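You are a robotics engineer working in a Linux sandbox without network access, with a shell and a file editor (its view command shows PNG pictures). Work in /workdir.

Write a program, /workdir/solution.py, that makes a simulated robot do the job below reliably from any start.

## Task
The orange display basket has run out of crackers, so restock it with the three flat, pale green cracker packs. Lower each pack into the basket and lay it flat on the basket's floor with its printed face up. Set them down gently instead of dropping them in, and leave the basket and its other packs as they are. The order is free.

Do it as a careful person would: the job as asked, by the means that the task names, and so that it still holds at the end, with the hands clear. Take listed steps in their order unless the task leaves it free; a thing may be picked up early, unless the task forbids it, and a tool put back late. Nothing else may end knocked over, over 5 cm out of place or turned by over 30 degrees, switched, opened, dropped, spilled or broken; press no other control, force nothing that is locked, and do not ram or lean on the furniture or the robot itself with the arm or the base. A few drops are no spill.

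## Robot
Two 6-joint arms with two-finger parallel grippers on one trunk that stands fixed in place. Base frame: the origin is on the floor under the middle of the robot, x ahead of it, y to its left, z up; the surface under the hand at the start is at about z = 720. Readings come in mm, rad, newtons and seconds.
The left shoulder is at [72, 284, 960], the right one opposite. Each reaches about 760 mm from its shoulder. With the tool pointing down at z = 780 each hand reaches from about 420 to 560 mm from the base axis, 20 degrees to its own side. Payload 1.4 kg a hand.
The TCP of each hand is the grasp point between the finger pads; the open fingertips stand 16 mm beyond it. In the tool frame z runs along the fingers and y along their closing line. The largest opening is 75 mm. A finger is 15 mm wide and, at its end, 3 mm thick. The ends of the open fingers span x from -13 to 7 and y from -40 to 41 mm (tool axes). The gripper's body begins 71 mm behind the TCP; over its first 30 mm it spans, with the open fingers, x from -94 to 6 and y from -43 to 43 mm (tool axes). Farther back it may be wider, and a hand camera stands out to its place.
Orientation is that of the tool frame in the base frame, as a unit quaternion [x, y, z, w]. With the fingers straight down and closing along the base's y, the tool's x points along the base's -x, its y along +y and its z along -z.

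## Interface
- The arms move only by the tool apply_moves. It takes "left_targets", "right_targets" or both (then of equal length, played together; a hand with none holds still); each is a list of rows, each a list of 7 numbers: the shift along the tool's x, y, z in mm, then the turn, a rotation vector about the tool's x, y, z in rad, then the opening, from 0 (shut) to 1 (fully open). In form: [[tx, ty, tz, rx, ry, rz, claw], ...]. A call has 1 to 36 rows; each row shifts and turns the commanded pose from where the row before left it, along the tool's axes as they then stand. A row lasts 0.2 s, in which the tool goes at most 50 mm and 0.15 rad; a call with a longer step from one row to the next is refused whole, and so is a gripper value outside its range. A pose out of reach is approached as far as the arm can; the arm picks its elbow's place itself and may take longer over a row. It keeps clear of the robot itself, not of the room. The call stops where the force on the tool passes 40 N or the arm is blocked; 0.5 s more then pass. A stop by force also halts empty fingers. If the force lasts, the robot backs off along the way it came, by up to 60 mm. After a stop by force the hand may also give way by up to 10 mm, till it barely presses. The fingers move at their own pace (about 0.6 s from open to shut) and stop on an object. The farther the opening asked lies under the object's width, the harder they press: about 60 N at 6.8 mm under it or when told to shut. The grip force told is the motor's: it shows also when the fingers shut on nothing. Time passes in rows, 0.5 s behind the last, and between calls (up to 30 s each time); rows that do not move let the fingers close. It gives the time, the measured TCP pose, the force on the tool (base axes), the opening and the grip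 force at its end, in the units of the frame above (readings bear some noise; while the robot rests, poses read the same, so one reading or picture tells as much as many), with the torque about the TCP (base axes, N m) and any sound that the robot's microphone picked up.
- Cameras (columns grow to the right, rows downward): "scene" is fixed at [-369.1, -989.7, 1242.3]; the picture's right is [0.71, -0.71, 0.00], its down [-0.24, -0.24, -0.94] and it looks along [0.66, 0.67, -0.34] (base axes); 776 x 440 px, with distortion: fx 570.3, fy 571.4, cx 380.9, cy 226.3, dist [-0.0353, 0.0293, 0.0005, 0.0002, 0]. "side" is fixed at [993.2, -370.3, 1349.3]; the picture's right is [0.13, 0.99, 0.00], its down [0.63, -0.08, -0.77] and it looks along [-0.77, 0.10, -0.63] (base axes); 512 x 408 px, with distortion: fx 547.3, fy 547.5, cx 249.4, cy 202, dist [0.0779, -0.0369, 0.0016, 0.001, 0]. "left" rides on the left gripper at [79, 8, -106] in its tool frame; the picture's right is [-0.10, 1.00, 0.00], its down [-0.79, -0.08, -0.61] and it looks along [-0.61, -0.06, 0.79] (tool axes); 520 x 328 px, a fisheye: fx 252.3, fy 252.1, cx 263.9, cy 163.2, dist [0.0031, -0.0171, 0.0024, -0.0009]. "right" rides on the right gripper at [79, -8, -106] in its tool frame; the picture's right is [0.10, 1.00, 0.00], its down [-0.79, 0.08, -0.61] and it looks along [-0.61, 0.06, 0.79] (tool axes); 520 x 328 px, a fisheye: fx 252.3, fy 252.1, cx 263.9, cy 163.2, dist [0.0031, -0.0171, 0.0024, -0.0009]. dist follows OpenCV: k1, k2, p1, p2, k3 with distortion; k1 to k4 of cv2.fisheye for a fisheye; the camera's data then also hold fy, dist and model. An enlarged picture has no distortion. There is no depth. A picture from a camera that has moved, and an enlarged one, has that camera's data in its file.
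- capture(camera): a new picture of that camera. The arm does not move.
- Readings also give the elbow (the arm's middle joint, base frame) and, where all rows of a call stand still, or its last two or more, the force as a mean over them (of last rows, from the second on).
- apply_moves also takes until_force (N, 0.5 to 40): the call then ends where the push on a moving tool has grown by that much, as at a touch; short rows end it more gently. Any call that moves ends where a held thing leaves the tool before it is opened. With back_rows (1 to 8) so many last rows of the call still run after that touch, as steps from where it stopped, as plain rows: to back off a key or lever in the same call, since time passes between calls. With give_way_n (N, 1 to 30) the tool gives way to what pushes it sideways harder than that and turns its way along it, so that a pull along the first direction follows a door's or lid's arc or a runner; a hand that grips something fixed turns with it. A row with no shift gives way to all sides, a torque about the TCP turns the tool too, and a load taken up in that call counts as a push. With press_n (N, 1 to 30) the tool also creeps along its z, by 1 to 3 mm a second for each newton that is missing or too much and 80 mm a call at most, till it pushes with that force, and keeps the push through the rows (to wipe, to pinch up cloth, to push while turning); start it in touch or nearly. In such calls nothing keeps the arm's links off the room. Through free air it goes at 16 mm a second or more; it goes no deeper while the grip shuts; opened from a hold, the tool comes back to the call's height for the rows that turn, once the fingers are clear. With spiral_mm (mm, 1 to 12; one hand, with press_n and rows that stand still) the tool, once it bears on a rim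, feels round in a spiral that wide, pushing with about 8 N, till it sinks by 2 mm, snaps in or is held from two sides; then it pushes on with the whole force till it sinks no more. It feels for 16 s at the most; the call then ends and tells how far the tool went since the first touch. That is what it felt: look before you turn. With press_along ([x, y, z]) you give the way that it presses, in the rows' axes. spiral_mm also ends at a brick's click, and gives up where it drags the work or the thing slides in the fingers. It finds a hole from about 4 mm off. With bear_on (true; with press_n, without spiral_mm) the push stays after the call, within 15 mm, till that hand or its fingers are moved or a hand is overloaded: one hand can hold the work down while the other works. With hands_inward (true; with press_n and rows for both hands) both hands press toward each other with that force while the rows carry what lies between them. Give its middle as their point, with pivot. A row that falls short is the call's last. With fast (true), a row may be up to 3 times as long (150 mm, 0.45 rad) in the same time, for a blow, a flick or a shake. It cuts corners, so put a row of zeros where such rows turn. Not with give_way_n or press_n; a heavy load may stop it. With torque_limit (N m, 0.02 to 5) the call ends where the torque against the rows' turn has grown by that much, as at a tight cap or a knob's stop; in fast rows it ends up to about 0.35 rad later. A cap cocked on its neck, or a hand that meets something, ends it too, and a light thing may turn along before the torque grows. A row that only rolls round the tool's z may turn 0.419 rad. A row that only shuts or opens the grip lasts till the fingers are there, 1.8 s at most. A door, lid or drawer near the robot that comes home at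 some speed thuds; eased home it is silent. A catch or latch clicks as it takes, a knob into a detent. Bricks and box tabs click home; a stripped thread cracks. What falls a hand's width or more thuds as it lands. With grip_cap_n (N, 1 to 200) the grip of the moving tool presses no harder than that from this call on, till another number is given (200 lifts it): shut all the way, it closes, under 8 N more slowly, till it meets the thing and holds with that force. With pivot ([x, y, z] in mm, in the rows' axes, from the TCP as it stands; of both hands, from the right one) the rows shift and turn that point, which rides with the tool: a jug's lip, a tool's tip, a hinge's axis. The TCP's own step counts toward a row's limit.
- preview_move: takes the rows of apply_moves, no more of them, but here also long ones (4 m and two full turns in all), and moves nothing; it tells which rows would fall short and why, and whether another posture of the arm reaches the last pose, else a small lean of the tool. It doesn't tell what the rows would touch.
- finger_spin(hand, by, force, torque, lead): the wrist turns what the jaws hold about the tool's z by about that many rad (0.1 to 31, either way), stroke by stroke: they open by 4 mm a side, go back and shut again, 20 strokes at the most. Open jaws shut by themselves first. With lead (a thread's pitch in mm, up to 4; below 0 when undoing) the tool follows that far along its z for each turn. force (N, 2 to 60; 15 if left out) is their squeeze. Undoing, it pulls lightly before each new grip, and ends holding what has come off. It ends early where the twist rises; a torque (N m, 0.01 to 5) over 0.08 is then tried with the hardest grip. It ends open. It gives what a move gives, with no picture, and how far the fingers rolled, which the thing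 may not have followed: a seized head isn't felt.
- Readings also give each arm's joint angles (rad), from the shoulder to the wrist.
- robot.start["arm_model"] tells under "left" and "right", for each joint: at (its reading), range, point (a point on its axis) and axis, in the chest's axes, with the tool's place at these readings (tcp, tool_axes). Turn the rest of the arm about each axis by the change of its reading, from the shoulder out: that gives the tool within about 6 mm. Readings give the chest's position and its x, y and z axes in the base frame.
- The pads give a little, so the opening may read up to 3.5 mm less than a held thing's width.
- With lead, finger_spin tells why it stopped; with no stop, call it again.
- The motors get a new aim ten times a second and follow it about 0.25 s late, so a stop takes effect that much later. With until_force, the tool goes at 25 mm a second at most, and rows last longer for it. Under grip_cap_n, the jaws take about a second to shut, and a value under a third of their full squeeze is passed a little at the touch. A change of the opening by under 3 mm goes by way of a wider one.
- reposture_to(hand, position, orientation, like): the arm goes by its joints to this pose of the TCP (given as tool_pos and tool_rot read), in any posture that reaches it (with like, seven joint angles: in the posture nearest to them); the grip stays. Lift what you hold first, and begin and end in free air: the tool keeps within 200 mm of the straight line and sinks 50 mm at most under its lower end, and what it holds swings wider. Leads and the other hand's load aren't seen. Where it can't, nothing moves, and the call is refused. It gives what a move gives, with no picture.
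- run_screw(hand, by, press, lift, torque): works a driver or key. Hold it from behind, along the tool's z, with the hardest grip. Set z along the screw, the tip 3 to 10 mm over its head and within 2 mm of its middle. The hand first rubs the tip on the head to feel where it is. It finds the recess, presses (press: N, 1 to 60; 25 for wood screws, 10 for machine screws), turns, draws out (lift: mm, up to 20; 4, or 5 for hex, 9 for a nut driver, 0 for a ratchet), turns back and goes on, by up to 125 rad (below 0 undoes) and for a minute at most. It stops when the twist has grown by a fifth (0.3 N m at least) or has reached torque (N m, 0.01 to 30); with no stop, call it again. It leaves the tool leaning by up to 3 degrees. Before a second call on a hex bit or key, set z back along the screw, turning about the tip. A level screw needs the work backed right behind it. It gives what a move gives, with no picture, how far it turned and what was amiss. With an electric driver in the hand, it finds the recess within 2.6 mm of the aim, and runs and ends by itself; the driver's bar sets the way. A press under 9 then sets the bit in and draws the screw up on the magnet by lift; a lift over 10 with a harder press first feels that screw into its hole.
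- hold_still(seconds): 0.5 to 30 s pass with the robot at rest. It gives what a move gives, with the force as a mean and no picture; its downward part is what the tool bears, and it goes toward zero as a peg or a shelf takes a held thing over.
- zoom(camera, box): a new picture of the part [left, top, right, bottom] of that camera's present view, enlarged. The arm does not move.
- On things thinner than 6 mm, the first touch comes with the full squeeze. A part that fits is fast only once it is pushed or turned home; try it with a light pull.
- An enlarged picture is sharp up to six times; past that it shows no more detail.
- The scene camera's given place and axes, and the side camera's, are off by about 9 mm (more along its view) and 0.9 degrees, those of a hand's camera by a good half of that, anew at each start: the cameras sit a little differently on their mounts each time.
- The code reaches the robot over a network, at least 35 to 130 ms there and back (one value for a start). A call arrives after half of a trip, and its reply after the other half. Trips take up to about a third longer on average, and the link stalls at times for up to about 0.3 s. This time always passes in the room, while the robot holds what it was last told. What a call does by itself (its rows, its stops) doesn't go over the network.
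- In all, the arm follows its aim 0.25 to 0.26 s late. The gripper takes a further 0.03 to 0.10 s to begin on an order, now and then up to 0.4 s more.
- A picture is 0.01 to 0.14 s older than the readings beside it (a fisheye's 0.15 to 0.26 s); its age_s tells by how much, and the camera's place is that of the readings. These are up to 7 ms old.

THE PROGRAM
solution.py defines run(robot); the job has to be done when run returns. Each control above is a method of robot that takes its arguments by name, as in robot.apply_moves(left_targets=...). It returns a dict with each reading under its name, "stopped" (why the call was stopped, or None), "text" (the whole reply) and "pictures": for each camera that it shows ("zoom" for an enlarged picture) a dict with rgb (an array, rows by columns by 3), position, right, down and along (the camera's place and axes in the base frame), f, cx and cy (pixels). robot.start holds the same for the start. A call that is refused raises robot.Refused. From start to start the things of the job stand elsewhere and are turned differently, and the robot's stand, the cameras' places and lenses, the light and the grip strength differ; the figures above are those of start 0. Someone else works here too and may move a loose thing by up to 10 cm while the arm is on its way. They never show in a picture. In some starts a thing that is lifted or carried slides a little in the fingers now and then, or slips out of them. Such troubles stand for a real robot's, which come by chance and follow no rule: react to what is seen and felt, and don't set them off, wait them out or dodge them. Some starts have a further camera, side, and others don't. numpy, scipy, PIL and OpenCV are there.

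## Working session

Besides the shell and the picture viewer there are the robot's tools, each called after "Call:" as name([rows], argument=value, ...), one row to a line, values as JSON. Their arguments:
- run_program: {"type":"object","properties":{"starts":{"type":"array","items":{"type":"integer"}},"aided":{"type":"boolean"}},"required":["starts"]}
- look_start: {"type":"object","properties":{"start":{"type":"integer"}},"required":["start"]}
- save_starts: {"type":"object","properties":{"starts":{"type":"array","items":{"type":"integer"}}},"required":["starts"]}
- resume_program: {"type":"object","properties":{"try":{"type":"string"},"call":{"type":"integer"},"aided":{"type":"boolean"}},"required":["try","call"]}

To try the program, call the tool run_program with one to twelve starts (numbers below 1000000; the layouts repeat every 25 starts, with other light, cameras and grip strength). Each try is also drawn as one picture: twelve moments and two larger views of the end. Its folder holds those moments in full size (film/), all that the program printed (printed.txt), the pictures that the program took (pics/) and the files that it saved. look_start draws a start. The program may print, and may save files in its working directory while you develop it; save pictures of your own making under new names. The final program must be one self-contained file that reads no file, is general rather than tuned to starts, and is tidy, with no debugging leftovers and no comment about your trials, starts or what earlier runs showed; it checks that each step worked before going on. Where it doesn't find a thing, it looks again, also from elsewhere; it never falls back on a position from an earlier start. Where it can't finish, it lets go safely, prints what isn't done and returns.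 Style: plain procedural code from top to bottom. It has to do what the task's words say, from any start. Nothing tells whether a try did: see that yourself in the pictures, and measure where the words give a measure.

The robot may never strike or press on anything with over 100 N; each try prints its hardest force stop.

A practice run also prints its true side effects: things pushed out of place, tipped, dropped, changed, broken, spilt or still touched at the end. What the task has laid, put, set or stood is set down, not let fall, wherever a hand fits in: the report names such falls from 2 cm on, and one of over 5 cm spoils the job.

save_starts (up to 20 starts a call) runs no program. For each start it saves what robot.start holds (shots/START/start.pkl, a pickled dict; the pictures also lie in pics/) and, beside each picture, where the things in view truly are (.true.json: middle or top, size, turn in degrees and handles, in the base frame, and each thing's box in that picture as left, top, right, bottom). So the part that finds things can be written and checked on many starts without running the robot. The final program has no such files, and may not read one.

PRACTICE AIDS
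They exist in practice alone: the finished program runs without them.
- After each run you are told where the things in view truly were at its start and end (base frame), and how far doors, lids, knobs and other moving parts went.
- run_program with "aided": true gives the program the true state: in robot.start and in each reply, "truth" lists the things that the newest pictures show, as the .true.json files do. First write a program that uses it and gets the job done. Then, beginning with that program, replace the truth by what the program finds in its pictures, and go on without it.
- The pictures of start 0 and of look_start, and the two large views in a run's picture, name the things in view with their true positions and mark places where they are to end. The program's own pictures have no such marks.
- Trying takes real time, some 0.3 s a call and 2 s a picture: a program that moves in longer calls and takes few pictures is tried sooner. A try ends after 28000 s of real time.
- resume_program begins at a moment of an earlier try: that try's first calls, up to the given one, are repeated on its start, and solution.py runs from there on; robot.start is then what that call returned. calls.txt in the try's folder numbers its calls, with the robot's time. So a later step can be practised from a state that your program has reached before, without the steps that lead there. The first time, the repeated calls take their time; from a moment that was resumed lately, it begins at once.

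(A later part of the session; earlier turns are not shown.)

Call:
run_program(starts=[13,15,18,19,23,104,114,121,123,139])

```text
start 13: the program ran to its end; ended at 287 s after 254 calls; force stops 0; side effects: none; picture: runs/021_start13/film.png
truly, at the start (base frame, mm): cracker pack middle [353.0, -436.0, 725.0], turned 42.0 degrees; orange display basket top [413.0, -84.0, 726.0], turned -6.0 degrees; cracker pack middle [460.0, -390.0, 725.0], turned -90.0 degrees; cracker pack middle [631.0, -396.0, 725.0], turned -116.0 degrees; sandwich biscuit pack middle [310.0, -13.0, 753.0], turned -8.0 degrees; sandwich biscuit pack middle [314.0, 3.0, 753.0], turned -8.0 degrees; sandwich biscuit pack middle [309.0, -28.0, 753.0], turned -8.0 degrees; sandwich biscuit pack middle [318.0, 18.0, 753.0], turned -8.0 degrees; sandwich biscuit pack middle [305.0, -43.0, 753.0], turned -8.0 degrees; sandwich biscuit pack middle [317.0, 34.0, 753.0], turned -8.0 degrees; sandwich biscuit pack middle [304.0, -59.0, 753.0], turned -7.0 degrees; sandwich biscuit pack middle [306.0, -75.0, 753.0], turned -8.0 degrees; sandwich biscuit pack middle [304.0, -90.0, 753.0], turned -7.0 degrees; sandwich biscuit pack middle [298.0, -105.0, 753.0], turned -8.0 degrees; sandwich biscuit pack middle [299.0, -121.0, 753.0], turned -8.0 degrees; sandwich biscuit pack middle [295.0, -136.0, 753.0], turned -8.0 degrees
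truly, at the end (base frame, mm): cracker pack middle [539.0, -42.0, 731.0], turned -6.0 degrees; orange display basket top [413.0, -84.0, 726.0], turned -6.0 degrees; cracker pack middle [499.0, -130.0, 731.0], turned 174.0 degrees; cracker pack middle [434.0, -32.0, 731.0], turned 174.0 degrees; crisp bag middle [367.0, 358.0, 741.0], turned 3.0 degrees; crisp bag middle [405.0, 209.0, 741.0], turned -89.0 degrees; tea biscuit pack middle [255.0, -203.0, 759.0], turned -6.0 degrees; tea biscuit pack middle [353.0, -189.0, 759.0], turned -6.0 degrees; tea biscuit pack middle [257.0, -191.0, 759.0], turned -6.0 degrees; sandwich biscuit pack middle [317.0, 34.0, 753.0], turned -8.0 degrees; tea biscuit pack middle [258.0, -180.0, 759.0], turned -6.0 degrees; sandwich biscuit pack middle [318.0, 18.0, 753.0], turned -8.0 degrees; sandwich biscuit pack middle [301.0, -168.0, 753.0], turned -8.0 degrees; sandwich biscuit pack middle [314.0, 3.0, 753.0], turned -8.0 degrees; sandwich biscuit pack middle [307.0, -153.0, 753.0], turned -8.0 degrees; sandwich biscuit pack middle [310.0, -13.0, 753.0], turned -8.0 degrees
truly, parts that move: basket lid turns from 0 (shut) to 180 (open) degrees: 180 at the start, 180 to 180 on the way, 180 at the end; spray bottle trigger turns from 0 (shut) to 20 (open) degrees: -0 at the start, -0 to -0 on the way, -0 at the end; kitchen scale tare button slides from 0 (shut) to 2 (open) mm: -0 at the start, -0 to -0 on the way, -0 at the end
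All three cracker packs lie on the basket's floor.

start 15: the program ran to its end; ended at 236 s after 226 calls; force stops 0; side effects: none; picture: runs/021_start15/film.png
truly, at the start (base frame, mm): cracker pack middle [511.0, -384.0, 725.0], turned -172.0 degrees; orange display basket top [501.0, -92.0, 726.0], turned -174.0 degrees; cracker pack middle [561.0, -505.0, 725.0], turned -134.0 degrees; cracker pack middle [662.0, -380.0, 725.0], turned -171.0 degrees; display basket middle [502.0, -97.0, 802.0], turned -174.0 degrees; tea biscuit pack middle [537.0, 25.0, 759.0], turned -174.0 degrees; crisp bag middle [455.0, 209.0, 741.0], turned -89.0 degrees; sandwich biscuit pack middle [590.0, 0.0, 753.0], turned -175.0 degrees; sandwich biscuit pack middle [593.0, 16.0, 753.0], turned -175.0 degrees; sandwich biscuit pack middle [605.0, -30.0, 753.0], turned -175.0 degrees; sandwich biscuit pack middle [606.0, -14.0, 753.0], turned -175.0 degrees; sandwich biscuit pack middle [607.0, -61.0, 753.0], turned -175.0 degrees; sandwich biscuit pack middle [609.0, -45.0, 753.0], turned -175.0 degrees; sandwich biscuit pack middle [608.0, -77.0, 753.0], turned -175.0 degrees; sandwich biscuit pack middle [614.0, -92.0, 753.0], turned -175.0 degrees; sandwich biscuit pack middle [616.0, -107.0, 753.0], turned -175.0 degrees
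truly, at the end (base frame, mm): cracker pack middle [517.0, -315.0, 725.0], turned -168.0 degrees; orange display basket top [501.0, -92.0, 726.0], turned -174.0 degrees; cracker pack middle [379.0, -36.0, 731.0], turned -84.0 degrees; cracker pack middle [397.0, -148.0, 731.0], turned 96.0 degrees; crisp bag middle [417.0, 358.0, 741.0], turned 3.0 degrees; crisp bag middle [455.0, 209.0, 741.0], turned -89.0 degrees; tea biscuit pack middle [537.0, 25.0, 759.0], turned -174.0 degrees; display basket middle [502.0, -97.0, 802.0], turned -174.0 degrees
truly, parts that move: basket lid turns from 0 (shut) to 180 (open) degrees: 180 at the start, 180 to 180 on the way, 180 at the end; spray bottle trigger turns from 0 (shut) to 20 (open) degrees: -0 at the start, -0 to -0 on the way, -0 at the end; kitchen scale tare button slides from 0 (shut) to 2 (open) mm: -0 at the start, -0 to -0 on the way, -0 at the end
Not done: 1 of the packs can't be reached.

start 18: the program ran to its end; ended at 330 s after 291 calls; force stops 0; side effects: none; picture: runs/021_start18/film.png
truly, at the start (base frame, mm): cracker pack middle [356.0, -446.0, 725.0], turned 13.0 degrees; orange display basket top [449.0, -70.0, 726.0], turned -90.0 degrees; cracker pack middle [492.0, -396.0, 725.0], turned -79.0 degrees; cracker pack middle [654.0, -375.0, 725.0], turned -120.0 degrees; tea biscuit pack middle [338.0, -21.0, 759.0], turned -90.0 degrees; sandwich biscuit pack middle [353.0, 33.0, 753.0], turned -92.0 degrees; tea biscuit pack middle [313.0, 74.0, 759.0], turned -90.0 degrees; sandwich biscuit pack middle [369.0, 28.0, 753.0], turned -91.0 degrees; tea biscuit pack middle [325.0, 74.0, 759.0], turned -90.0 degrees; tea biscuit pack middle [337.0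, 74.0, 759.0], turned -90.0 degrees; sandwich biscuit pack middle [384.0, 42.0, 753.0], turned -92.0 degrees; sandwich biscuit pack middle [400.0, 40.0, 753.0], turned -91.0 degrees; sandwich biscuit pack middle [415.0, 42.0, 753.0], turned -91.0 degrees; display basket middle [455.0, -70.0, 802.0], turned -90.0 degrees; sandwich biscuit pack middle [431.0, 38.0, 753.0], turned -91.0 degrees; sandwich biscuit pack middle [447.0, 38.0, 753.0], turned -91.0 degrees
truly, at the end (base frame, mm): cracker pack middle [496.0, -184.0, 731.0], turned 0.0 degrees; orange display basket top [449.0, -70.0, 726.0], turned -90.0 degrees; cracker pack middle [487.0, -98.0, 731.0], turned 0.0 degrees; cracker pack middle [391.0, -160.0, 731.0], turned 90.0 degrees; crisp bag middle [367.0, 358.0, 741.0], turned 3.0 degrees; crisp bag middle [405.0, 209.0, 741.0], turned -89.0 degrees; tea biscuit pack middle [313.0, 74.0, 759.0], turned -90.0 degrees; tea biscuit pack middle [325.0, 74.0, 759.0], turned -90.0 degrees; tea biscuit pack middle [337.0, 74.0, 759.0], turned -90.0 degrees; sandwich biscuit pack middle [384.0, 42.0, 753.0], turned -92.0 degrees; sandwich biscuit pack middle [353.0, 33.0, 753.0], turned -92.0 degrees; sandwich biscuit pack middle [400.0, 40.0, 753.0], turned -92.0 degrees; sandwich biscuit pack middle [368.0, 28.0, 753.0], turned -91.0 degrees; sandwich biscuit pack middle [415.0, 42.0, 753.0], turned -92.0 degrees; sandwich biscuit pack middle [431.0, 38.0, 753.0], turned -91.0 degrees; sandwich biscuit pack middle [446.0, 38.0, 753.0], turned -91.0 degrees
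truly, parts that move: spray bottle trigger turns from 0 (shut) to 20 (open) degrees: -0 at the start, -0 to -0 on the way, -0 at the end; kitchen scale tare button slides from 0 (shut) to 2 (open) mm: -0 at the start, -0 to -0 on the way, -0 at the end
All three cracker packs lie on the basket's floor.

start 19: the program ran to its end; ended at 297 s after 258 calls; force stops 0; side effects: none; picture: runs/021_start19/film.png
truly, at the start (base frame, mm): cracker pack middle [358.0, -519.0, 725.0], turned 102.0 degrees; orange display basket top [494.0, -100.0, 726.0], turned 1.0 degrees; cracker pack middle [453.0, -375.0, 725.0], turned -148.0 degrees; cracker pack middle [496.0, -495.0, 725.0], turned 97.0 degrees; sandwich biscuit pack middle [383.0, -41.0, 753.0], turned -1.0 degrees; sandwich biscuit pack middle [385.0, -26.0, 753.0], turned -1.0 degrees; sandwich biscuit pack middle [387.0, -10.0, 753.0], turned -1.0 degrees; sandwich biscuit pack middle [384.0, 6.0, 753.0], turned -1.0 degrees; sandwich biscuit pack middle [384.0, -57.0, 753.0], turned -1.0 degrees; sandwich biscuit pack middle [381.0, -73.0, 753.0], turned -1.0 degrees; sandwich biscuit pack middle [382.0, -88.0, 753.0], turned -1.0 degrees; sandwich biscuit pack middle [386.0, -104.0, 753.0], turned -1.0 degrees; sandwich biscuit pack middle [386.0, -119.0, 753.0], turned -1.0 degrees; sandwich biscuit pack middle [382.0, -135.0, 753.0], turned -1.0 degrees; sandwich biscuit pack middle [385.0, -150.0, 753.0], turned -1.0 degrees; tea biscuit pack middle [351.0, -237.0, 759.0], turned 1.0 degrees
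truly, at the end (base frame, mm): cracker pack middle [622.0, -141.0, 731.0], turned -179.0 degrees; orange display basket top [494.0, -100.0, 726.0], turned 1.0 degrees; cracker pack middle [524.0, -30.0, 731.0], turned -179.0 degrees; cracker pack middle [528.0, -138.0, 731.0], turned -90.0 degrees; crisp bag middle [367.0, 358.0, 741.0], turned 3.0 degrees; crisp bag middle [405.0, 209.0, 741.0], turned -89.0 degrees; tea biscuit pack middle [351.0, -237.0, 759.0], turned 1.0 degrees; tea biscuit pack middle [351.0, -225.0, 759.0], turned 1.0 degrees; tea biscuit pack middle [351.0, -214.0, 759.0], turned 1.0 degrees; sandwich biscuit pack middle [392.0, -197.0, 753.0], turned -1.0 degrees; tea biscuit pack middle [447.0, -212.0, 759.0], turned 1.0 degrees; sandwich biscuit pack middle [397.0, -182.0, 753.0], turned -1.0 degrees; sandwich biscuit pack middle [383.0, -166.0, 753.0], turned -1.0 degrees; sandwich biscuit pack middle [385.0, -150.0, 753.0], turned -1.0 degrees; sandwich biscuit pack middle [384.0, 6.0, 753.0], turned -1.0 degrees; sandwich biscuit pack middle [382.0, -135.0, 753.0], turned -1.0 degrees
truly, parts that move: spray bottle trigger turns from 0 (shut) to 20 (open) degrees: -0 at the start, -0 to -0 on the way, -0 at the end; kitchen scale tare button slides from 0 (shut) to 2 (open) mm: -0 at the start, -0 to -0 on the way, -0 at the end
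All three cracker packs lie on the basket's floor.

start 23: the program ran to its end; ended at 222 s after 203 calls; force stops 1, the hardest at 40 N; side effects: none; picture: runs/021_start23/film.png
truly, at the start (base frame, mm): cracker pack middle [407.0, -477.0, 725.0], turned -112.0 degrees; orange display basket top [474.0, -111.0, 726.0], turned 2.0 degrees; cracker pack middle [516.0, -487.0, 725.0], turned 70.0 degrees; cracker pack middle [707.0, -399.0, 725.0], turned 93.0 degrees; sandwich biscuit pack middle [362.0, -55.0, 753.0], turned 0.0 degrees; sandwich biscuit pack middle [364.0, -39.0, 753.0], turned 0.0 degrees; sandwich biscuit pack middle [365.0, -24.0, 753.0], turned 0.0 degrees; sandwich biscuit pack middle [362.0, -8.0, 753.0], turned 0.0 degrees; sandwich biscuit pack middle [363.0, -70.0, 753.0], turned 0.0 degrees; sandwich biscuit pack middle [361.0, -86.0, 753.0], turned 1.0 degrees; sandwich biscuit pack middle [362.0, -102.0, 753.0], turned 1.0 degrees; sandwich biscuit pack middle [366.0, -117.0, 753.0], turned 1.0 degrees; sandwich biscuit pack middle [367.0, -133.0, 753.0], turned 1.0 degrees; sandwich biscuit pack middle [364.0, -149.0, 753.0], turned 1.0 degrees; sandwich biscuit pack middle [366.0, -164.0, 753.0], turned 1.0 degrees; sandwich biscuit pack middle [365.0, -180.0, 753.0], turned 0.0 degrees
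truly, at the end (base frame, mm): cracker pack middle [599.0, -55.0, 731.0], turned -178.0 degrees; orange display basket top [474.0, -111.0, 726.0], turned 2.0 degrees; cracker pack middle [503.0, -64.0, 731.0], turned 91.0 degrees; cracker pack middle [717.0, -404.0, 725.0], turned 88.0 degrees; crisp bag middle [417.0, 358.0, 741.0], turned 3.0 degrees; tea biscuit pack middle [335.0, -251.0, 759.0], turned 2.0 degrees; crisp bag middle [455.0, 209.0, 741.0], turned -89.0 degrees; tea biscuit pack middle [334.0, -240.0, 759.0], turned 2.0 degrees; tea biscuit pack middle [334.0, -228.0, 759.0], turned 2.0 degrees; sandwich biscuit pack middle [375.0, -211.0, 753.0], turned 0.0 degrees; tea biscuit pack middle [430.0, -224.0, 759.0], turned 2.0 degrees; sandwich biscuit pack middle [379.0, -195.0, 753.0], turned 1.0 degrees; sandwich biscuit pack middle [365.0, -180.0, 753.0], turned 0.0 degrees; sandwich biscuit pack middle [366.0, -164.0, 753.0], turned 1.0 degrees; sandwich biscuit pack middle [364.0, -149.0, 753.0], turned 1.0 degrees; sandwich biscuit pack middle [362.0, -8.0, 753.0], turned 0.0 degrees
truly, parts that move: spray bottle trigger turns from 0 (shut) to 20 (open) degrees: -0 at the start, -0 to -0 on the way, -0 at the end; kitchen scale tare button slides from 0 (shut) to 2 (open) mm: -0 at the start, -0 to -0 on the way, -0 at the end
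The arm didn't get to its aim: stopped in row 2 (right hand): the force on the tool passed its limit at 40 N (the readings are from after the stop); the commanded pose is now the measured one
Not done: 1 of the packs can't be reached.

start 104: the program ran to its end; ended at 312 s after 292 calls; force stops 0; side effects: none; picture: runs/021_start104/film.png
truly, at the start (base frame, mm): cracker pack middle [450.0, -456.0, 725.0], turned -1.0 degrees; orange display basket top [521.0, -103.0, 726.0], turned 171.0 degrees; cracker pack middle [560.0, -390.0, 725.0], turned -90.0 degrees; cracker pack middle [659.0, -407.0, 725.0], turned -10.0 degrees; display basket middle [520.0, -108.0, 802.0], turned 171.0 degrees; tea biscuit pack middle [585.0, 0.0, 759.0], turned 171.0 degrees; crisp bag middle [505.0, 209.0, 741.0], turned -89.0 degrees; sandwich biscuit pack middle [613.0, -224.0, 753.0], turned 170.0 degrees; sandwich biscuit pack middle [612.0, -208.0, 753.0], turned 170.0 degrees; sandwich biscuit pack middle [616.0, -193.0, 753.0], turned 170.0 degrees; sandwich biscuit pack middle [630.0, -37.0, 753.0], turned 170.0 degrees; sandwich biscuit pack middle [621.0, -178.0, 753.0], turned 170.0 degrees; sandwich biscuit pack middle [637.0, -22.0, 753.0], turned 170.0 degrees; sandwich biscuit pack middle [631.0, -100.0, 753.0], turned 170.0 degrees; sandwich biscuit pack middle [637.0, -70.0, 753.0], turned 170.0 degrees; sandwich biscuit pack middle [628.0, -116.0, 753.0], turned 170.0 degrees
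truly, at the end (base frame, mm): cracker pack middle [498.0, -76.0, 731.0], turned 81.0 degrees; orange display basket top [521.0, -103.0, 726.0], turned 171.0 degrees; cracker pack middle [423.0, -37.0, 731.0], turned -99.0 degrees; cracker pack middle [480.0, -170.0, 731.0], turned -9.0 degrees; crisp bag middle [467.0, 358.0, 741.0], turned 3.0 degrees; crisp bag middle [505.0, 209.0, 741.0], turned -89.0 degrees; sandwich biscuit pack middle [613.0, -224.0, 753.0], turned 170.0 degrees; display basket middle [520.0, -108.0, 802.0], turned 171.0 degrees; sandwich biscuit pack middle [612.0, -208.0, 753.0], turned 170.0 degrees; sandwich biscuit pack middle [616.0, -193.0, 753.0], turned 170.0 degrees
truly, parts that move: spray bottle trigger turns from 0 (shut) to 20 (open) degrees: -0 at the start, -0 to -0 on the way, -0 at the end; kitchen scale tare button slides from 0 (shut) to 2 (open) mm: -0 at the start, -0 to -0 on the way, -0 at the end
All three cracker packs lie on the basket's floor.

start 114: the program ran to its end; ended at 302 s after 286 calls; force stops 0; side effects: none; picture: runs/021_start114/film.png
truly, at the start (base frame, mm): cracker pack middle [455.0, -516.0, 725.0], turned 111.0 degrees; orange display basket top [535.0, -78.0, 726.0], turned 177.0 degrees; cracker pack middle [440.0, -369.0, 725.0], turned 30.0 degrees; cracker pack middle [708.0, -364.0, 725.0], turned 108.0 degrees; display basket middle [535.0, -84.0, 802.0], turned 177.0 degrees; crisp bag middle [455.0, 209.0, 741.0], turned -89.0 degrees; tea biscuit pack middle [589.0, 31.0, 759.0], turned 177.0 degrees; basket lid middle [11.0, -496.0, 605.0], turned to 180.0 degrees (shut 0.0, open 180.0); sandwich biscuit pack middle [637.0, -2.0, 753.0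], turned 176.0 degrees; sandwich biscuit pack middle [644.0, -65.0, 753.0], turned 176.0 degrees; sandwich biscuit pack middle [643.0, -80.0, 753.0], turned 176.0 degrees; sandwich biscuit pack middle [642.0, 13.0, 753.0], turned 176.0 degrees; sandwich biscuit pack middle [647.0, -34.0, 753.0], turned 176.0 degrees; sandwich biscuit pack middle [649.0, -49.0, 753.0], turned 176.0 degrees; sandwich biscuit pack middle [646.0, -96.0, 753.0], turned 176.0 degrees; sandwich biscuit pack middle [650.0, -18.0, 753.0], turned 176.0 degrees
truly, at the end (base frame, mm): cracker pack middle [416.0, -49.0, 731.0], turned -93.0 degrees; orange display basket top [535.0, -78.0, 726.0], turned 177.0 degrees; cracker pack middle [511.0, -53.0, 731.0], turned 87.0 degrees; cracker pack middle [474.0, -149.0, 731.0], turned 178.0 degrees; crisp bag middle [417.0, 358.0, 741.0], turned 3.0 degrees; crisp bag middle [455.0, 209.0, 741.0], turned -89.0 degrees; tea biscuit pack middle [589.0, 31.0, 759.0], turned 177.0 degrees
truly, parts that move: basket lid turns from 0 (shut) to 180 (open) degrees: 180 at the start, 180 to 180 on the way, 180 at the end; spray bottle trigger turns from 0 (shut) to 20 (open) degrees: -0 at the start, -0 to -0 on the way, -0 at the end; kitchen scale tare button slides from 0 (shut) to 2 (open) mm: -0 at the start, -0 to -0 on the way, -0 at the end
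All three cracker packs lie on the basket's floor.

start 121: the program ran to its end; ended at 319 s after 282 calls; force stops 0; side effects: none; picture: runs/021_start121/film.png
truly, at the start (base frame, mm): cracker pack middle [453.0, -512.0, 725.0], turned 101.0 degrees; orange display basket top [529.0, -111.0, 726.0], turned 6.0 degrees; cracker pack middle [602.0, -383.0, 725.0], turned -144.0 degrees; cracker pack middle [622.0, -496.0, 725.0], turned -170.0 degrees; sandwich biscuit pack middle [409.0, -17.0, 753.0], turned 5.0 degrees; sandwich biscuit pack middle [413.0, -48.0, 753.0], turned 5.0 degrees; sandwich biscuit pack middle [413.0, -64.0, 753.0], turned 5.0 degrees; sandwich biscuit pack middle [413.0, -32.0, 753.0], turned 5.0 degrees; sandwich biscuit pack middle [415.0, -79.0, 753.0], turned 5.0 degrees; sandwich biscuit pack middle [414.0, -95.0, 753.0], turned 5.0 degrees; sandwich biscuit pack middle [416.0, -110.0, 753.0], turned 5.0 degrees; sandwich biscuit pack middle [422.0, -126.0, 753.0], turned 5.0 degrees; sandwich biscuit pack middle [423.0, -141.0, 753.0], turned 5.0 degrees; sandwich biscuit pack middle [421.0, -157.0, 753.0], turned 5.0 degrees; sandwich biscuit pack middle [425.0, -172.0, 753.0], turned 5.0 degrees; sandwich biscuit pack middle [425.0, -188.0, 753.0], turned 5.0 degrees
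truly, at the end (base frame, mm): cracker pack middle [545.0, -23.0, 731.0], turned -174.0 degrees; orange display basket top [529.0, -111.0, 726.0], turned 6.0 degrees; cracker pack middle [554.0, -103.0, 731.0], turned -174.0 degrees; cracker pack middle [601.0, -185.0, 731.0], turned -173.0 degrees; crisp bag middle [467.0, 358.0, 741.0], turned 3.0 degrees; tea biscuit pack middle [400.0, -262.0, 759.0], turned 6.0 degrees; tea biscuit pack middle [399.0, -250.0, 759.0], turned 6.0 degrees; tea biscuit pack middle [398.0, -238.0, 759.0], turned 6.0 degrees; crisp bag middle [505.0, 209.0, 741.0], turned -89.0 degrees; sandwich biscuit pack middle [437.0, -218.0, 753.0], turned 5.0 degrees; sandwich biscuit pack middle [440.0, -202.0, 753.0], turned 5.0 degrees; tea biscuit pack middle [493.0, -227.0, 759.0], turned 6.0 degrees; sandwich biscuit pack middle [425.0, -188.0, 753.0], turned 5.0 degrees; sandwich biscuit pack middle [425.0, -172.0, 753.0], turned 5.0 degrees; sandwich biscuit pack middle [421.0, -157.0, 753.0], turned 5.0 degrees; sandwich biscuit pack middle [423.0, -141.0, 753.0], turned 5.0 degrees
truly, parts that move: spray bottle trigger turns from 0 (shut) to 20 (open) degrees: -0 at the start, -0 to -0 on the way, -0 at the end; kitchen scale tare button slides from 0 (shut) to 2 (open) mm: -0 at the start, -0 to -0 on the way, -0 at the end
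All three cracker packs lie on the basket's floor.

start 123: the program ran to its end; ended at 320 s after 308 calls; force stops 0; side effects: none; picture: runs/021_start123/film.png
truly, at the start (base frame, mm): cracker pack middle [407.0, -477.0, 725.0], turned -112.0 degrees; orange display basket top [474.0, -111.0, 726.0], turned 2.0 degrees; cracker pack middle [516.0, -487.0, 725.0], turned 70.0 degrees; cracker pack middle [707.0, -399.0, 725.0], turned 93.0 degrees; sandwich biscuit pack middle [362.0, -55.0, 753.0], turned 0.0 degrees; sandwich biscuit pack middle [364.0, -39.0, 753.0], turned 0.0 degrees; sandwich biscuit pack middle [365.0, -24.0, 753.0], turned 0.0 degrees; sandwich biscuit pack middle [363.0, -71.0, 753.0], turned 0.0 degrees; sandwich biscuit pack middle [362.0, -8.0, 753.0], turned 0.0 degrees; sandwich biscuit pack middle [361.0, -86.0, 753.0], turned 1.0 degrees; sandwich biscuit pack middle [362.0, -102.0, 753.0], turned 1.0 degrees; sandwich biscuit pack middle [366.0, -117.0, 753.0], turned 1.0 degrees; sandwich biscuit pack middle [367.0, -133.0, 753.0], turned 1.0 degrees; sandwich biscuit pack middle [364.0, -149.0, 753.0], turned 1.0 degrees; tea biscuit pack middle [335.0, -252.0, 759.0], turned 2.0 degrees; sandwich biscuit pack middle [366.0, -164.0, 753.0], turned 1.0 degrees
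truly, at the end (base frame, mm): cracker pack middle [605.0, -54.0, 731.0], turned -178.0 degrees; orange display basket top [474.0, -111.0, 726.0], turned 2.0 degrees; cracker pack middle [505.0, -71.0, 731.0], turned 92.0 degrees; cracker pack middle [560.0, -168.0, 731.0], turned 1.0 degrees; crisp bag middle [417.0, 358.0, 741.0], turned 3.0 degrees; tea biscuit pack middle [335.0, -252.0, 759.0], turned 2.0 degrees; crisp bag middle [455.0, 209.0, 741.0], turned -89.0 degrees; tea biscuit pack middle [334.0, -240.0, 759.0], turned 2.0 degrees; tea biscuit pack middle [334.0, -228.0, 759.0], turned 2.0 degrees; sandwich biscuit pack middle [375.0, -211.0, 753.0], turned 0.0 degrees; tea biscuit pack middle [430.0, -224.0, 759.0], turned 2.0 degrees; sandwich biscuit pack middle [379.0, -195.0, 753.0], turned 1.0 degrees; sandwich biscuit pack middle [365.0, -180.0, 753.0], turned 0.0 degrees; sandwich biscuit pack middle [366.0, -164.0, 753.0], turned 1.0 degrees; sandwich biscuit pack middle [364.0, -149.0, 753.0], turned 1.0 degrees; sandwich biscuit pack middle [362.0, -8.0, 753.0], turned 0.0 degrees
truly, parts that move: spray bottle trigger turns from 0 (shut) to 20 (open) degrees: -0 at the start, -0 to -0 on the way, -0 at the end; kitchen scale tare button slides from 0 (shut) to 2 (open) mm: -0 at the start, -0 to -0 on the way, -0 at the end
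All three cracker packs lie on the basket's floor.

start 139: the program ran to its end; ended at 328 s after 304 calls; force stops 0; side effects: none; picture: runs/021_start139/film.png
truly, at the start (base frame, mm): cracker pack middle [455.0, -516.0, 725.0], turned 111.0 degrees; orange display basket top [535.0, -79.0, 726.0], turned 177.0 degrees; cracker pack middle [440.0, -369.0, 725.0], turned 30.0 degrees; cracker pack middle [708.0, -364.0, 725.0], turned 108.0 degrees; display basket middle [535.0, -84.0, 802.0], turned 177.0 degrees; crisp bag middle [455.0, 209.0, 741.0], turned -89.0 degrees; tea biscuit pack middle [589.0, 31.0, 759.0], turned 177.0 degrees; sandwich biscuit pack middle [637.0, -2.0, 753.0], turned 176.0 degrees; sandwich biscuit pack middle [642.0, 13.0, 753.0], turned 176.0 degrees; sandwich biscuit pack middle [644.0, -65.0, 753.0], turned 176.0 degrees; sandwich biscuit pack middle [647.0, -34.0, 753.0], turned 176.0 degrees; sandwich biscuit pack middle [643.0, -80.0, 753.0], turned 176.0 degrees; sandwich biscuit pack middle [649.0, -49.0, 753.0], turned 176.0 degrees; sandwich biscuit pack middle [650.0, -18.0, 753.0], turned 176.0 degrees; sandwich biscuit pack middle [646.0, -96.0, 753.0], turned 176.0 degrees; sandwich biscuit pack middle [646.0, -112.0, 753.0], turned 176.0 degrees
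truly, at the end (base frame, mm): cracker pack middle [426.0, -109.0, 731.0], turned 87.0 degrees; orange display basket top [535.0, -79.0, 726.0], turned 177.0 degrees; cracker pack middle [430.0, -3.0, 731.0], turned 87.0 degrees; cracker pack middle [519.0, -109.0, 731.0], turned 88.0 degrees; crisp bag middle [417.0, 358.0, 741.0], turned 3.0 degrees; crisp bag middle [455.0, 209.0, 741.0], turned -89.0 degrees; tea biscuit pack middle [589.0, 31.0, 759.0], turned 177.0 degrees
truly, parts that move: basket lid turns from 0 (shut) to 180 (open) degrees: 180 at the start, 180 to 180 on the way, 180 at the end; spray bottle trigger turns from 0 (shut) to 20 (open) degrees: -0 at the start, -0 to -0 on the way, -0 at the end; kitchen scale tare button slides from 0 (shut) to 2 (open) mm: -0 at the start, -0 to -0 on the way, -0 at the end
All three cracker packs lie on the basket's floor.
```

```bash
cd /workdir && python3 dev/sm.py 021 && wc -l src/*.py && cat src/p1_geometry.py
```

```text
021_start104 312s lag9 low-16 | G0.4/18 f(5,3,4) | S0.55@568 | G0.3/23 159:basket [3.2 28.8 -5. ] [2.6] [ f(4,2,3) | S0.65@654 | G0.2/19 f(4,1,3)
021_start114 302s lag9 low-2 | G0.2/18 f(3,3,1) | S0.3@435 | G0.3/17 f(6,4,2) | S0.65@716 | G0.1/20 248:basket [15.7 -9.3 -5.4] [-0.2] f(-1,-0,-1)
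021_start121 319s lag12 low-2 | G0.3/12 f(5,4,1) | S0.3@609 | G0.3/21 f(2,2,0) | S0.55@626 | G0.3/18 f(2,0,1)
021_start123 320s lag11 low-24 rej25 | G0.5/16 f(8,4,12) rej100 | G0.1/25 f(3,2,5) | S0.65@714 rej190 rej195 | S0.65@716 | S0.65@715 | G0.2/30 f(7,2,5)
021_start13 287s lag12 low-2 | G0.5/15 57:hold 66.2 [3.4 0.9 -0.2] [3.6] [4.4 -8.1] 0.34 f(-0,-0,3) | G0.2/20 f(0,-0,0) | S0.45@639 | G0.2/17 f(0,-0,1)
021_start139 328s lag9 low-9 | G0.0/18 f(1,-0,1) | S0.3@435 gone102 | S0.65@461 | G0.5/29 173:basket [9.5 14.4 -4.5] [2.9] [ f(5,4,4) | S0.65@714 | G0.2/15 f(3,2,1)
021_start15 236s lag10 low-7 | G0.1/17 gone33 | G0.4/22 f(-0,-0,-1) | S0.55@665 | G0.4/22 181:hold 66.0 [1. 0.1 -0.2] [2.6] [3.3 -5.2] 0.44 f(-0,0,1) | none 226:PRINT Not done: 1 of the packs can't be reached.
021_start18 330s lag8 low-11 | G0.2/17 55:basket [-1.9 -16.8 -8.8] [0.1] f(-1,-0,-0) | S0.65@490 | G0.2/20 f(0,0,-1) | S0.55@659 | G0.2/32 f(0,0,-1)
021_start19 296s lag7 low-1 rej25 | G0.4/15 f(7,2,7) rej96 | G0.1/22 f(1,-0,2) | S0.3@457 | G0.3/26 227:hold 66.5 [-9.4 -4.9 6.1] [1.7] [0.8 6.7] 0.57 f(5,5,6)
021_start23 222s lag14 low-39 | G0.5/16 gone33 | G0.5/16 f(4,2,10) | G0.2/24 f(3,2,6) | S0.65@716 183:PRINT The arm didn't get to its aim: stopped in row 2 right hand: the force on the tool pa BLOCKED183[0. 0. 0.] | S0.65@716 | none 203:PRINT Not done: 1 of the packs can't be reached.
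  198 src/p1_geometry.py
  304 src/p2_vision.py
  216 src/p3_planning.py
  150 src/p4_motion.py
  283 src/p5_job.py
 1151 total
"""Restock the orange display basket with the three pale green cracker packs.

The right hand does the work and finds everything with its own camera; the left hand is parked.
Lengths are in mm and angles in rad. The place of a thing is [x, y, z of its underside, yaw].
"""
import itertools

import cv2
import numpy as np
from scipy.ndimage import distance_transform_edt, map_coordinates
from scipy.optimize import least_squares
from scipy.spatial.transform import Rotation

TABLE_Z = 720.0
PACK_COUNT = 3
PACK_HALF = np.array([46.0, 34.0])
PACK_THICK = 11.0

BASKET_HALF = np.array([184.0, 147.0])      # inside of the walls, at their foot
BASKET_FLARE = 0.118                        # the walls lean out by this much for each mm of height
BASKET_CORNER = 28.0
BASKET_LIP = 27.0
BASKET_HEIGHT = 165.0
FLOOR_HALF = np.array([176.0, 125.0])       # the flat mesh floor
FLOOR_Z = TABLE_Z + 6.0
STOCK_HEIGHTS = (61.0, 73.0)                # tops of the upright red and lilac packs

OPENING = 75.0
TIP = 16.0                                  # the fingertips stand this far beyond the TCP
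TIP_CORNERS = np.array([[4.0, -38.7, TIP], [4.0, 38.7, TIP]])
TIP_OUTLINE = np.array([[4.0, 0.0, TIP], [-8.0, 0.0, TIP]])
WRIST_MOTOR = (64.0, 45.0)                  # a ball round it: how far outward of the wrist, and its radius
WRIST_PITCH = 1.41                          # bent farther down than this, the wrist doesn't follow well
UP = np.array([0.0, 0.0, 1.0])

GRIP_FORCE = 55.0
CARRY_Z = 935.0                             # the hand and its load pass over the basket's rim at this height
LEANS = (0.0, 0.1, 0.2, 0.3, 0.4, 0.5)      # of the hand that holds a level pack
SLIDE_HOLDS = [(0.3, 0), (0.45, 0), (0.55, 0), (0.1, 0), (0.55, -14), (0.65, -10), (0.65, -18), (0.65, -25)]
SLIDE_OPENING = 30.0
SAFE_CORNER = np.array([460.0, -540.0])     # nothing is slid past this toward the table's edges

ROOM_CELL = 4.0                             # the grid on which clearances are reckoned
ROOM_CORNER = np.array([120.0, -720.0, TABLE_Z])
ROOM_CELLS = np.array([185, 230, 60])

# Poses to look from, as x, y, z, heading and lean of the hand; later ones serve when earlier ones don't.
TABLE_VIEWS = [(320, -440, 985, 0.0, 0.0), (430, -440, 970, 0.0, 0.15), (230, -420, 975, 0.0, -0.1),
               (330, -560, 970, -0.6, 0.1), (530, -380, 945, 0.0, 0.35)]
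BASKET_VIEWS = [(390, -100, 975, 0.0, 0.1), (300, -100, 980, 0.0, 0.0), (450, -200, 950, 1.3, 0.1),
                (330, 0, 960, 0.6, 0.2)]
LEFT_REST = np.array([300.0, 300.0, 970.0])


# ---------------------------------------------------------------- geometry

def turn(vector):
    return cv2.Rodrigues(np.asarray(vector, float))[0]


def turn_vector(matrix):
    return Rotation.from_matrix(matrix).as_rotvec()


def yawed(angle):
    return turn(UP * angle)


def unit(vectors):
    return vectors / np.maximum(np.linalg.norm(vectors, axis=-1, keepdims=True), 1e-9)


def nearest_yaw(yaw, like):
    """A pack has the same outline after half a turn: give the yaw that is nearest to like."""
    return like + (yaw - like + np.pi / 2) % np.pi - np.pi / 2


def hand_axes(heading, lean=0.0):
    """Tool axes with a level closing line and the fingers leaning from straight down toward heading."""
    return yawed(heading) @ turn([0, -lean, 0]) @ np.diag([-1.0, 1.0, -1.0])


def heading_of(axes):
    return np.arctan2(-axes[0, 1], axes[1, 1])


def to_base(place, points):
    return np.asarray(points) @ yawed(place[3]).T + place[:3]


def to_local(place, points):
    return (np.asarray(points) - place[:3]) @ yawed(place[3])


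def places_in_base(frame, places):
    places = np.reshape(places, (-1, 4))
    return np.column_stack([to_base(frame, places[:, :3]), places[:, 3] + frame[3]])


def distance(place, other):
    return np.linalg.norm(place[:2] - other[:2])


def grid(*values):
    return np.array(list(itertools.product(*values)), float)


def along_loop(corners, spacing):
    """Evenly spaced points on a closed polygon, and its direction at each."""
    sides = np.roll(corners, -1, axis=0) - corners
    ends = np.cumsum(np.linalg.norm(sides, axis=1))
    walked = np.arange(spacing / 2, ends[-1], spacing)
    side = np.searchsorted(ends, walked)
    tangents = unit(sides)[side]
    return (corners + sides)[side] - tangents * (ends[side] - walked)[:, None], tangents


# ---------------------------------------------------------------- shapes

PACK_HULL = np.vstack([grid([-46, 46], [-33.5, 33.5], [5.5]),
                       grid([-38, 38], [-33, 33], [3, 8]),
                       grid([-36, 36], [-30.5, 30.5], [0, PACK_THICK])])

MESH_WINDOWS = np.array(
    [[[side * (BASKET_HALF[0] + BASKET_FLARE * z), y, z] for y, z in [(-77, 25), (95, 25), (101, 140), (-83, 140)]]
     for side in (-1, 1)]
    + [[[x, side * (BASKET_HALF[1] + BASKET_FLARE * z), z] for x, z in [(-148, 10), (148, 10), (151, top), (-151, top)]]
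       for side, top in [(-1, 73), (1, 140)]]
    + [[[x, y, FLOOR_Z - TABLE_Z] for x, y in [(177, 128), (-177, 128), (-177, -137), (177, -137)]]])


def basket_foot(spacing):
    """Points round the foot of the wall, the outward direction and the wall's height at each."""
    corners = [[*((BASKET_HALF - BASKET_CORNER) * np.sign([np.cos(a), np.sin(a)])
                  + BASKET_CORNER * np.array([np.cos(a), np.sin(a)])), 0.0]
               for a in np.radians(np.arange(2.5, 360, 5))]
    foot, tangents = along_loop(np.array(corners), spacing)
    heights = np.interp(foot[:, 1], [-147, -135, -109, -76], [75, 115, 149, BASKET_HEIGHT])
    return foot, np.cross(tangents, UP), heights[:, None]


def basket_edges():
    """Borders of the basket's solid parts: points, tangents and the direction to the open side."""
    foot, outward, heights = basket_foot(10)
    inner = foot + heights * (UP + BASKET_FLARE * outward)
    tangents = unit(np.roll(inner, -1, axis=0) - np.roll(inner, 1, axis=0))
    edges = [(inner, tangents, -outward), (inner + BASKET_LIP * outward - 3 * UP, tangents, outward)]
    for window in MESH_WINDOWS:
        points, tangents = along_loop(window, 12)
        inward = window.mean(axis=0) - points
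        edges.append((points, tangents, unit(inward - tangents * np.sum(inward * tangents, axis=1, keepdims=True))))
    return [np.vstack(part) for part in zip(*edges)]


def basket_patches():
    """Small quadrilaterals that make up the basket's solid parts."""
    foot, outward, heights = basket_foot(12)
    wall = UP + BASKET_FLARE * outward
    sill, lintel = heights / 2, heights / 2
    for window in MESH_WINDOWS[:4]:
        beside = np.linalg.norm(foot - window[:2].mean(axis=0), axis=1) < np.linalg.norm(window[1] - window[0]) / 2
        sill[beside], lintel[beside] = window[:, 2].min(), window[:, 2].max()
    mesh = np.clip(foot, MESH_WINDOWS[4].min(axis=0), MESH_WINDOWS[4].max(axis=0))
    rim = foot + heights * wall
    lip = rim + BASKET_LIP * outward - 3 * UP
    strips = [(mesh, foot), (foot, foot + sill * wall), (foot + lintel * wall, rim), (rim, lip)]
    return np.vstack([np.stack([a, np.roll(a, 1, axis=0), np.roll(b, 1, axis=0), b], axis=1) for a, b in strips])


def pack_edges(eye):
    """A pack's outline as seen from eye: points, tangents and the outward direction."""
    ahead = unit(-eye)
    across = np.linalg.svd(ahead[None])[2][1:]
    flat = (PACK_HULL - eye) @ across.T / ((PACK_HULL - eye) @ ahead)[:, None]
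    outline = PACK_HULL[cv2.convexHull(np.float32(flat * 1000), returnPoints=False).ravel()]
    points, tangents = along_loop(outline, 3)
    return points, tangents, unit(points - UP * PACK_THICK / 2)


def finger_solids(width):
    """Convex pieces of the fingers and their rail, in the tool frame."""
    solids = [grid([-92, -8], [y, y + 15], [-59, -100]) for y in range(-60, 60, 15)]
    for side in (-1, 1):
        cuts = [grid(x, [side * width / 2, side * (width / 2 + thick)], z) for x, thick, z in
                [([-8, 4], 2.5, [TIP]), ([-20, 7], 5, [3]), ([-35, 7], 9, [-17]), ([-70, 7], 20, [-47, -60])]]
        solids += [np.vstack(pair) for pair in zip(cuts, cuts[1:])]
    return solids


def hand_balls():
    """Balls (x, y, z, radius) that cover the open hand, in the tool frame."""
    depths = np.linspace(TIP, -47, 8)
    backs = np.interp(depths, [-47, -17, 0, TIP], [-70, -35, -20, -8])
    sides = OPENING / 2 + np.interp(depths, [-47, -17, 0, TIP], [20, 9, 5, 2.5])
    fingers = [grid([back, back / 2, 5], [-side, side], [z], [0]) for back, side, z in zip(backs, sides, depths)]
    rail = grid(np.linspace(-92, 4, 5), np.linspace(-58, 58, 6), [-50, -66], [0])
    body = grid([-44], [0], np.arange(-100, -250, -28), [35])
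    return np.vstack([*fingers, rail, body, [[30, -4, -105, 14], [58, -8, -112, 14], [87, -8, -116, 22]]])
```

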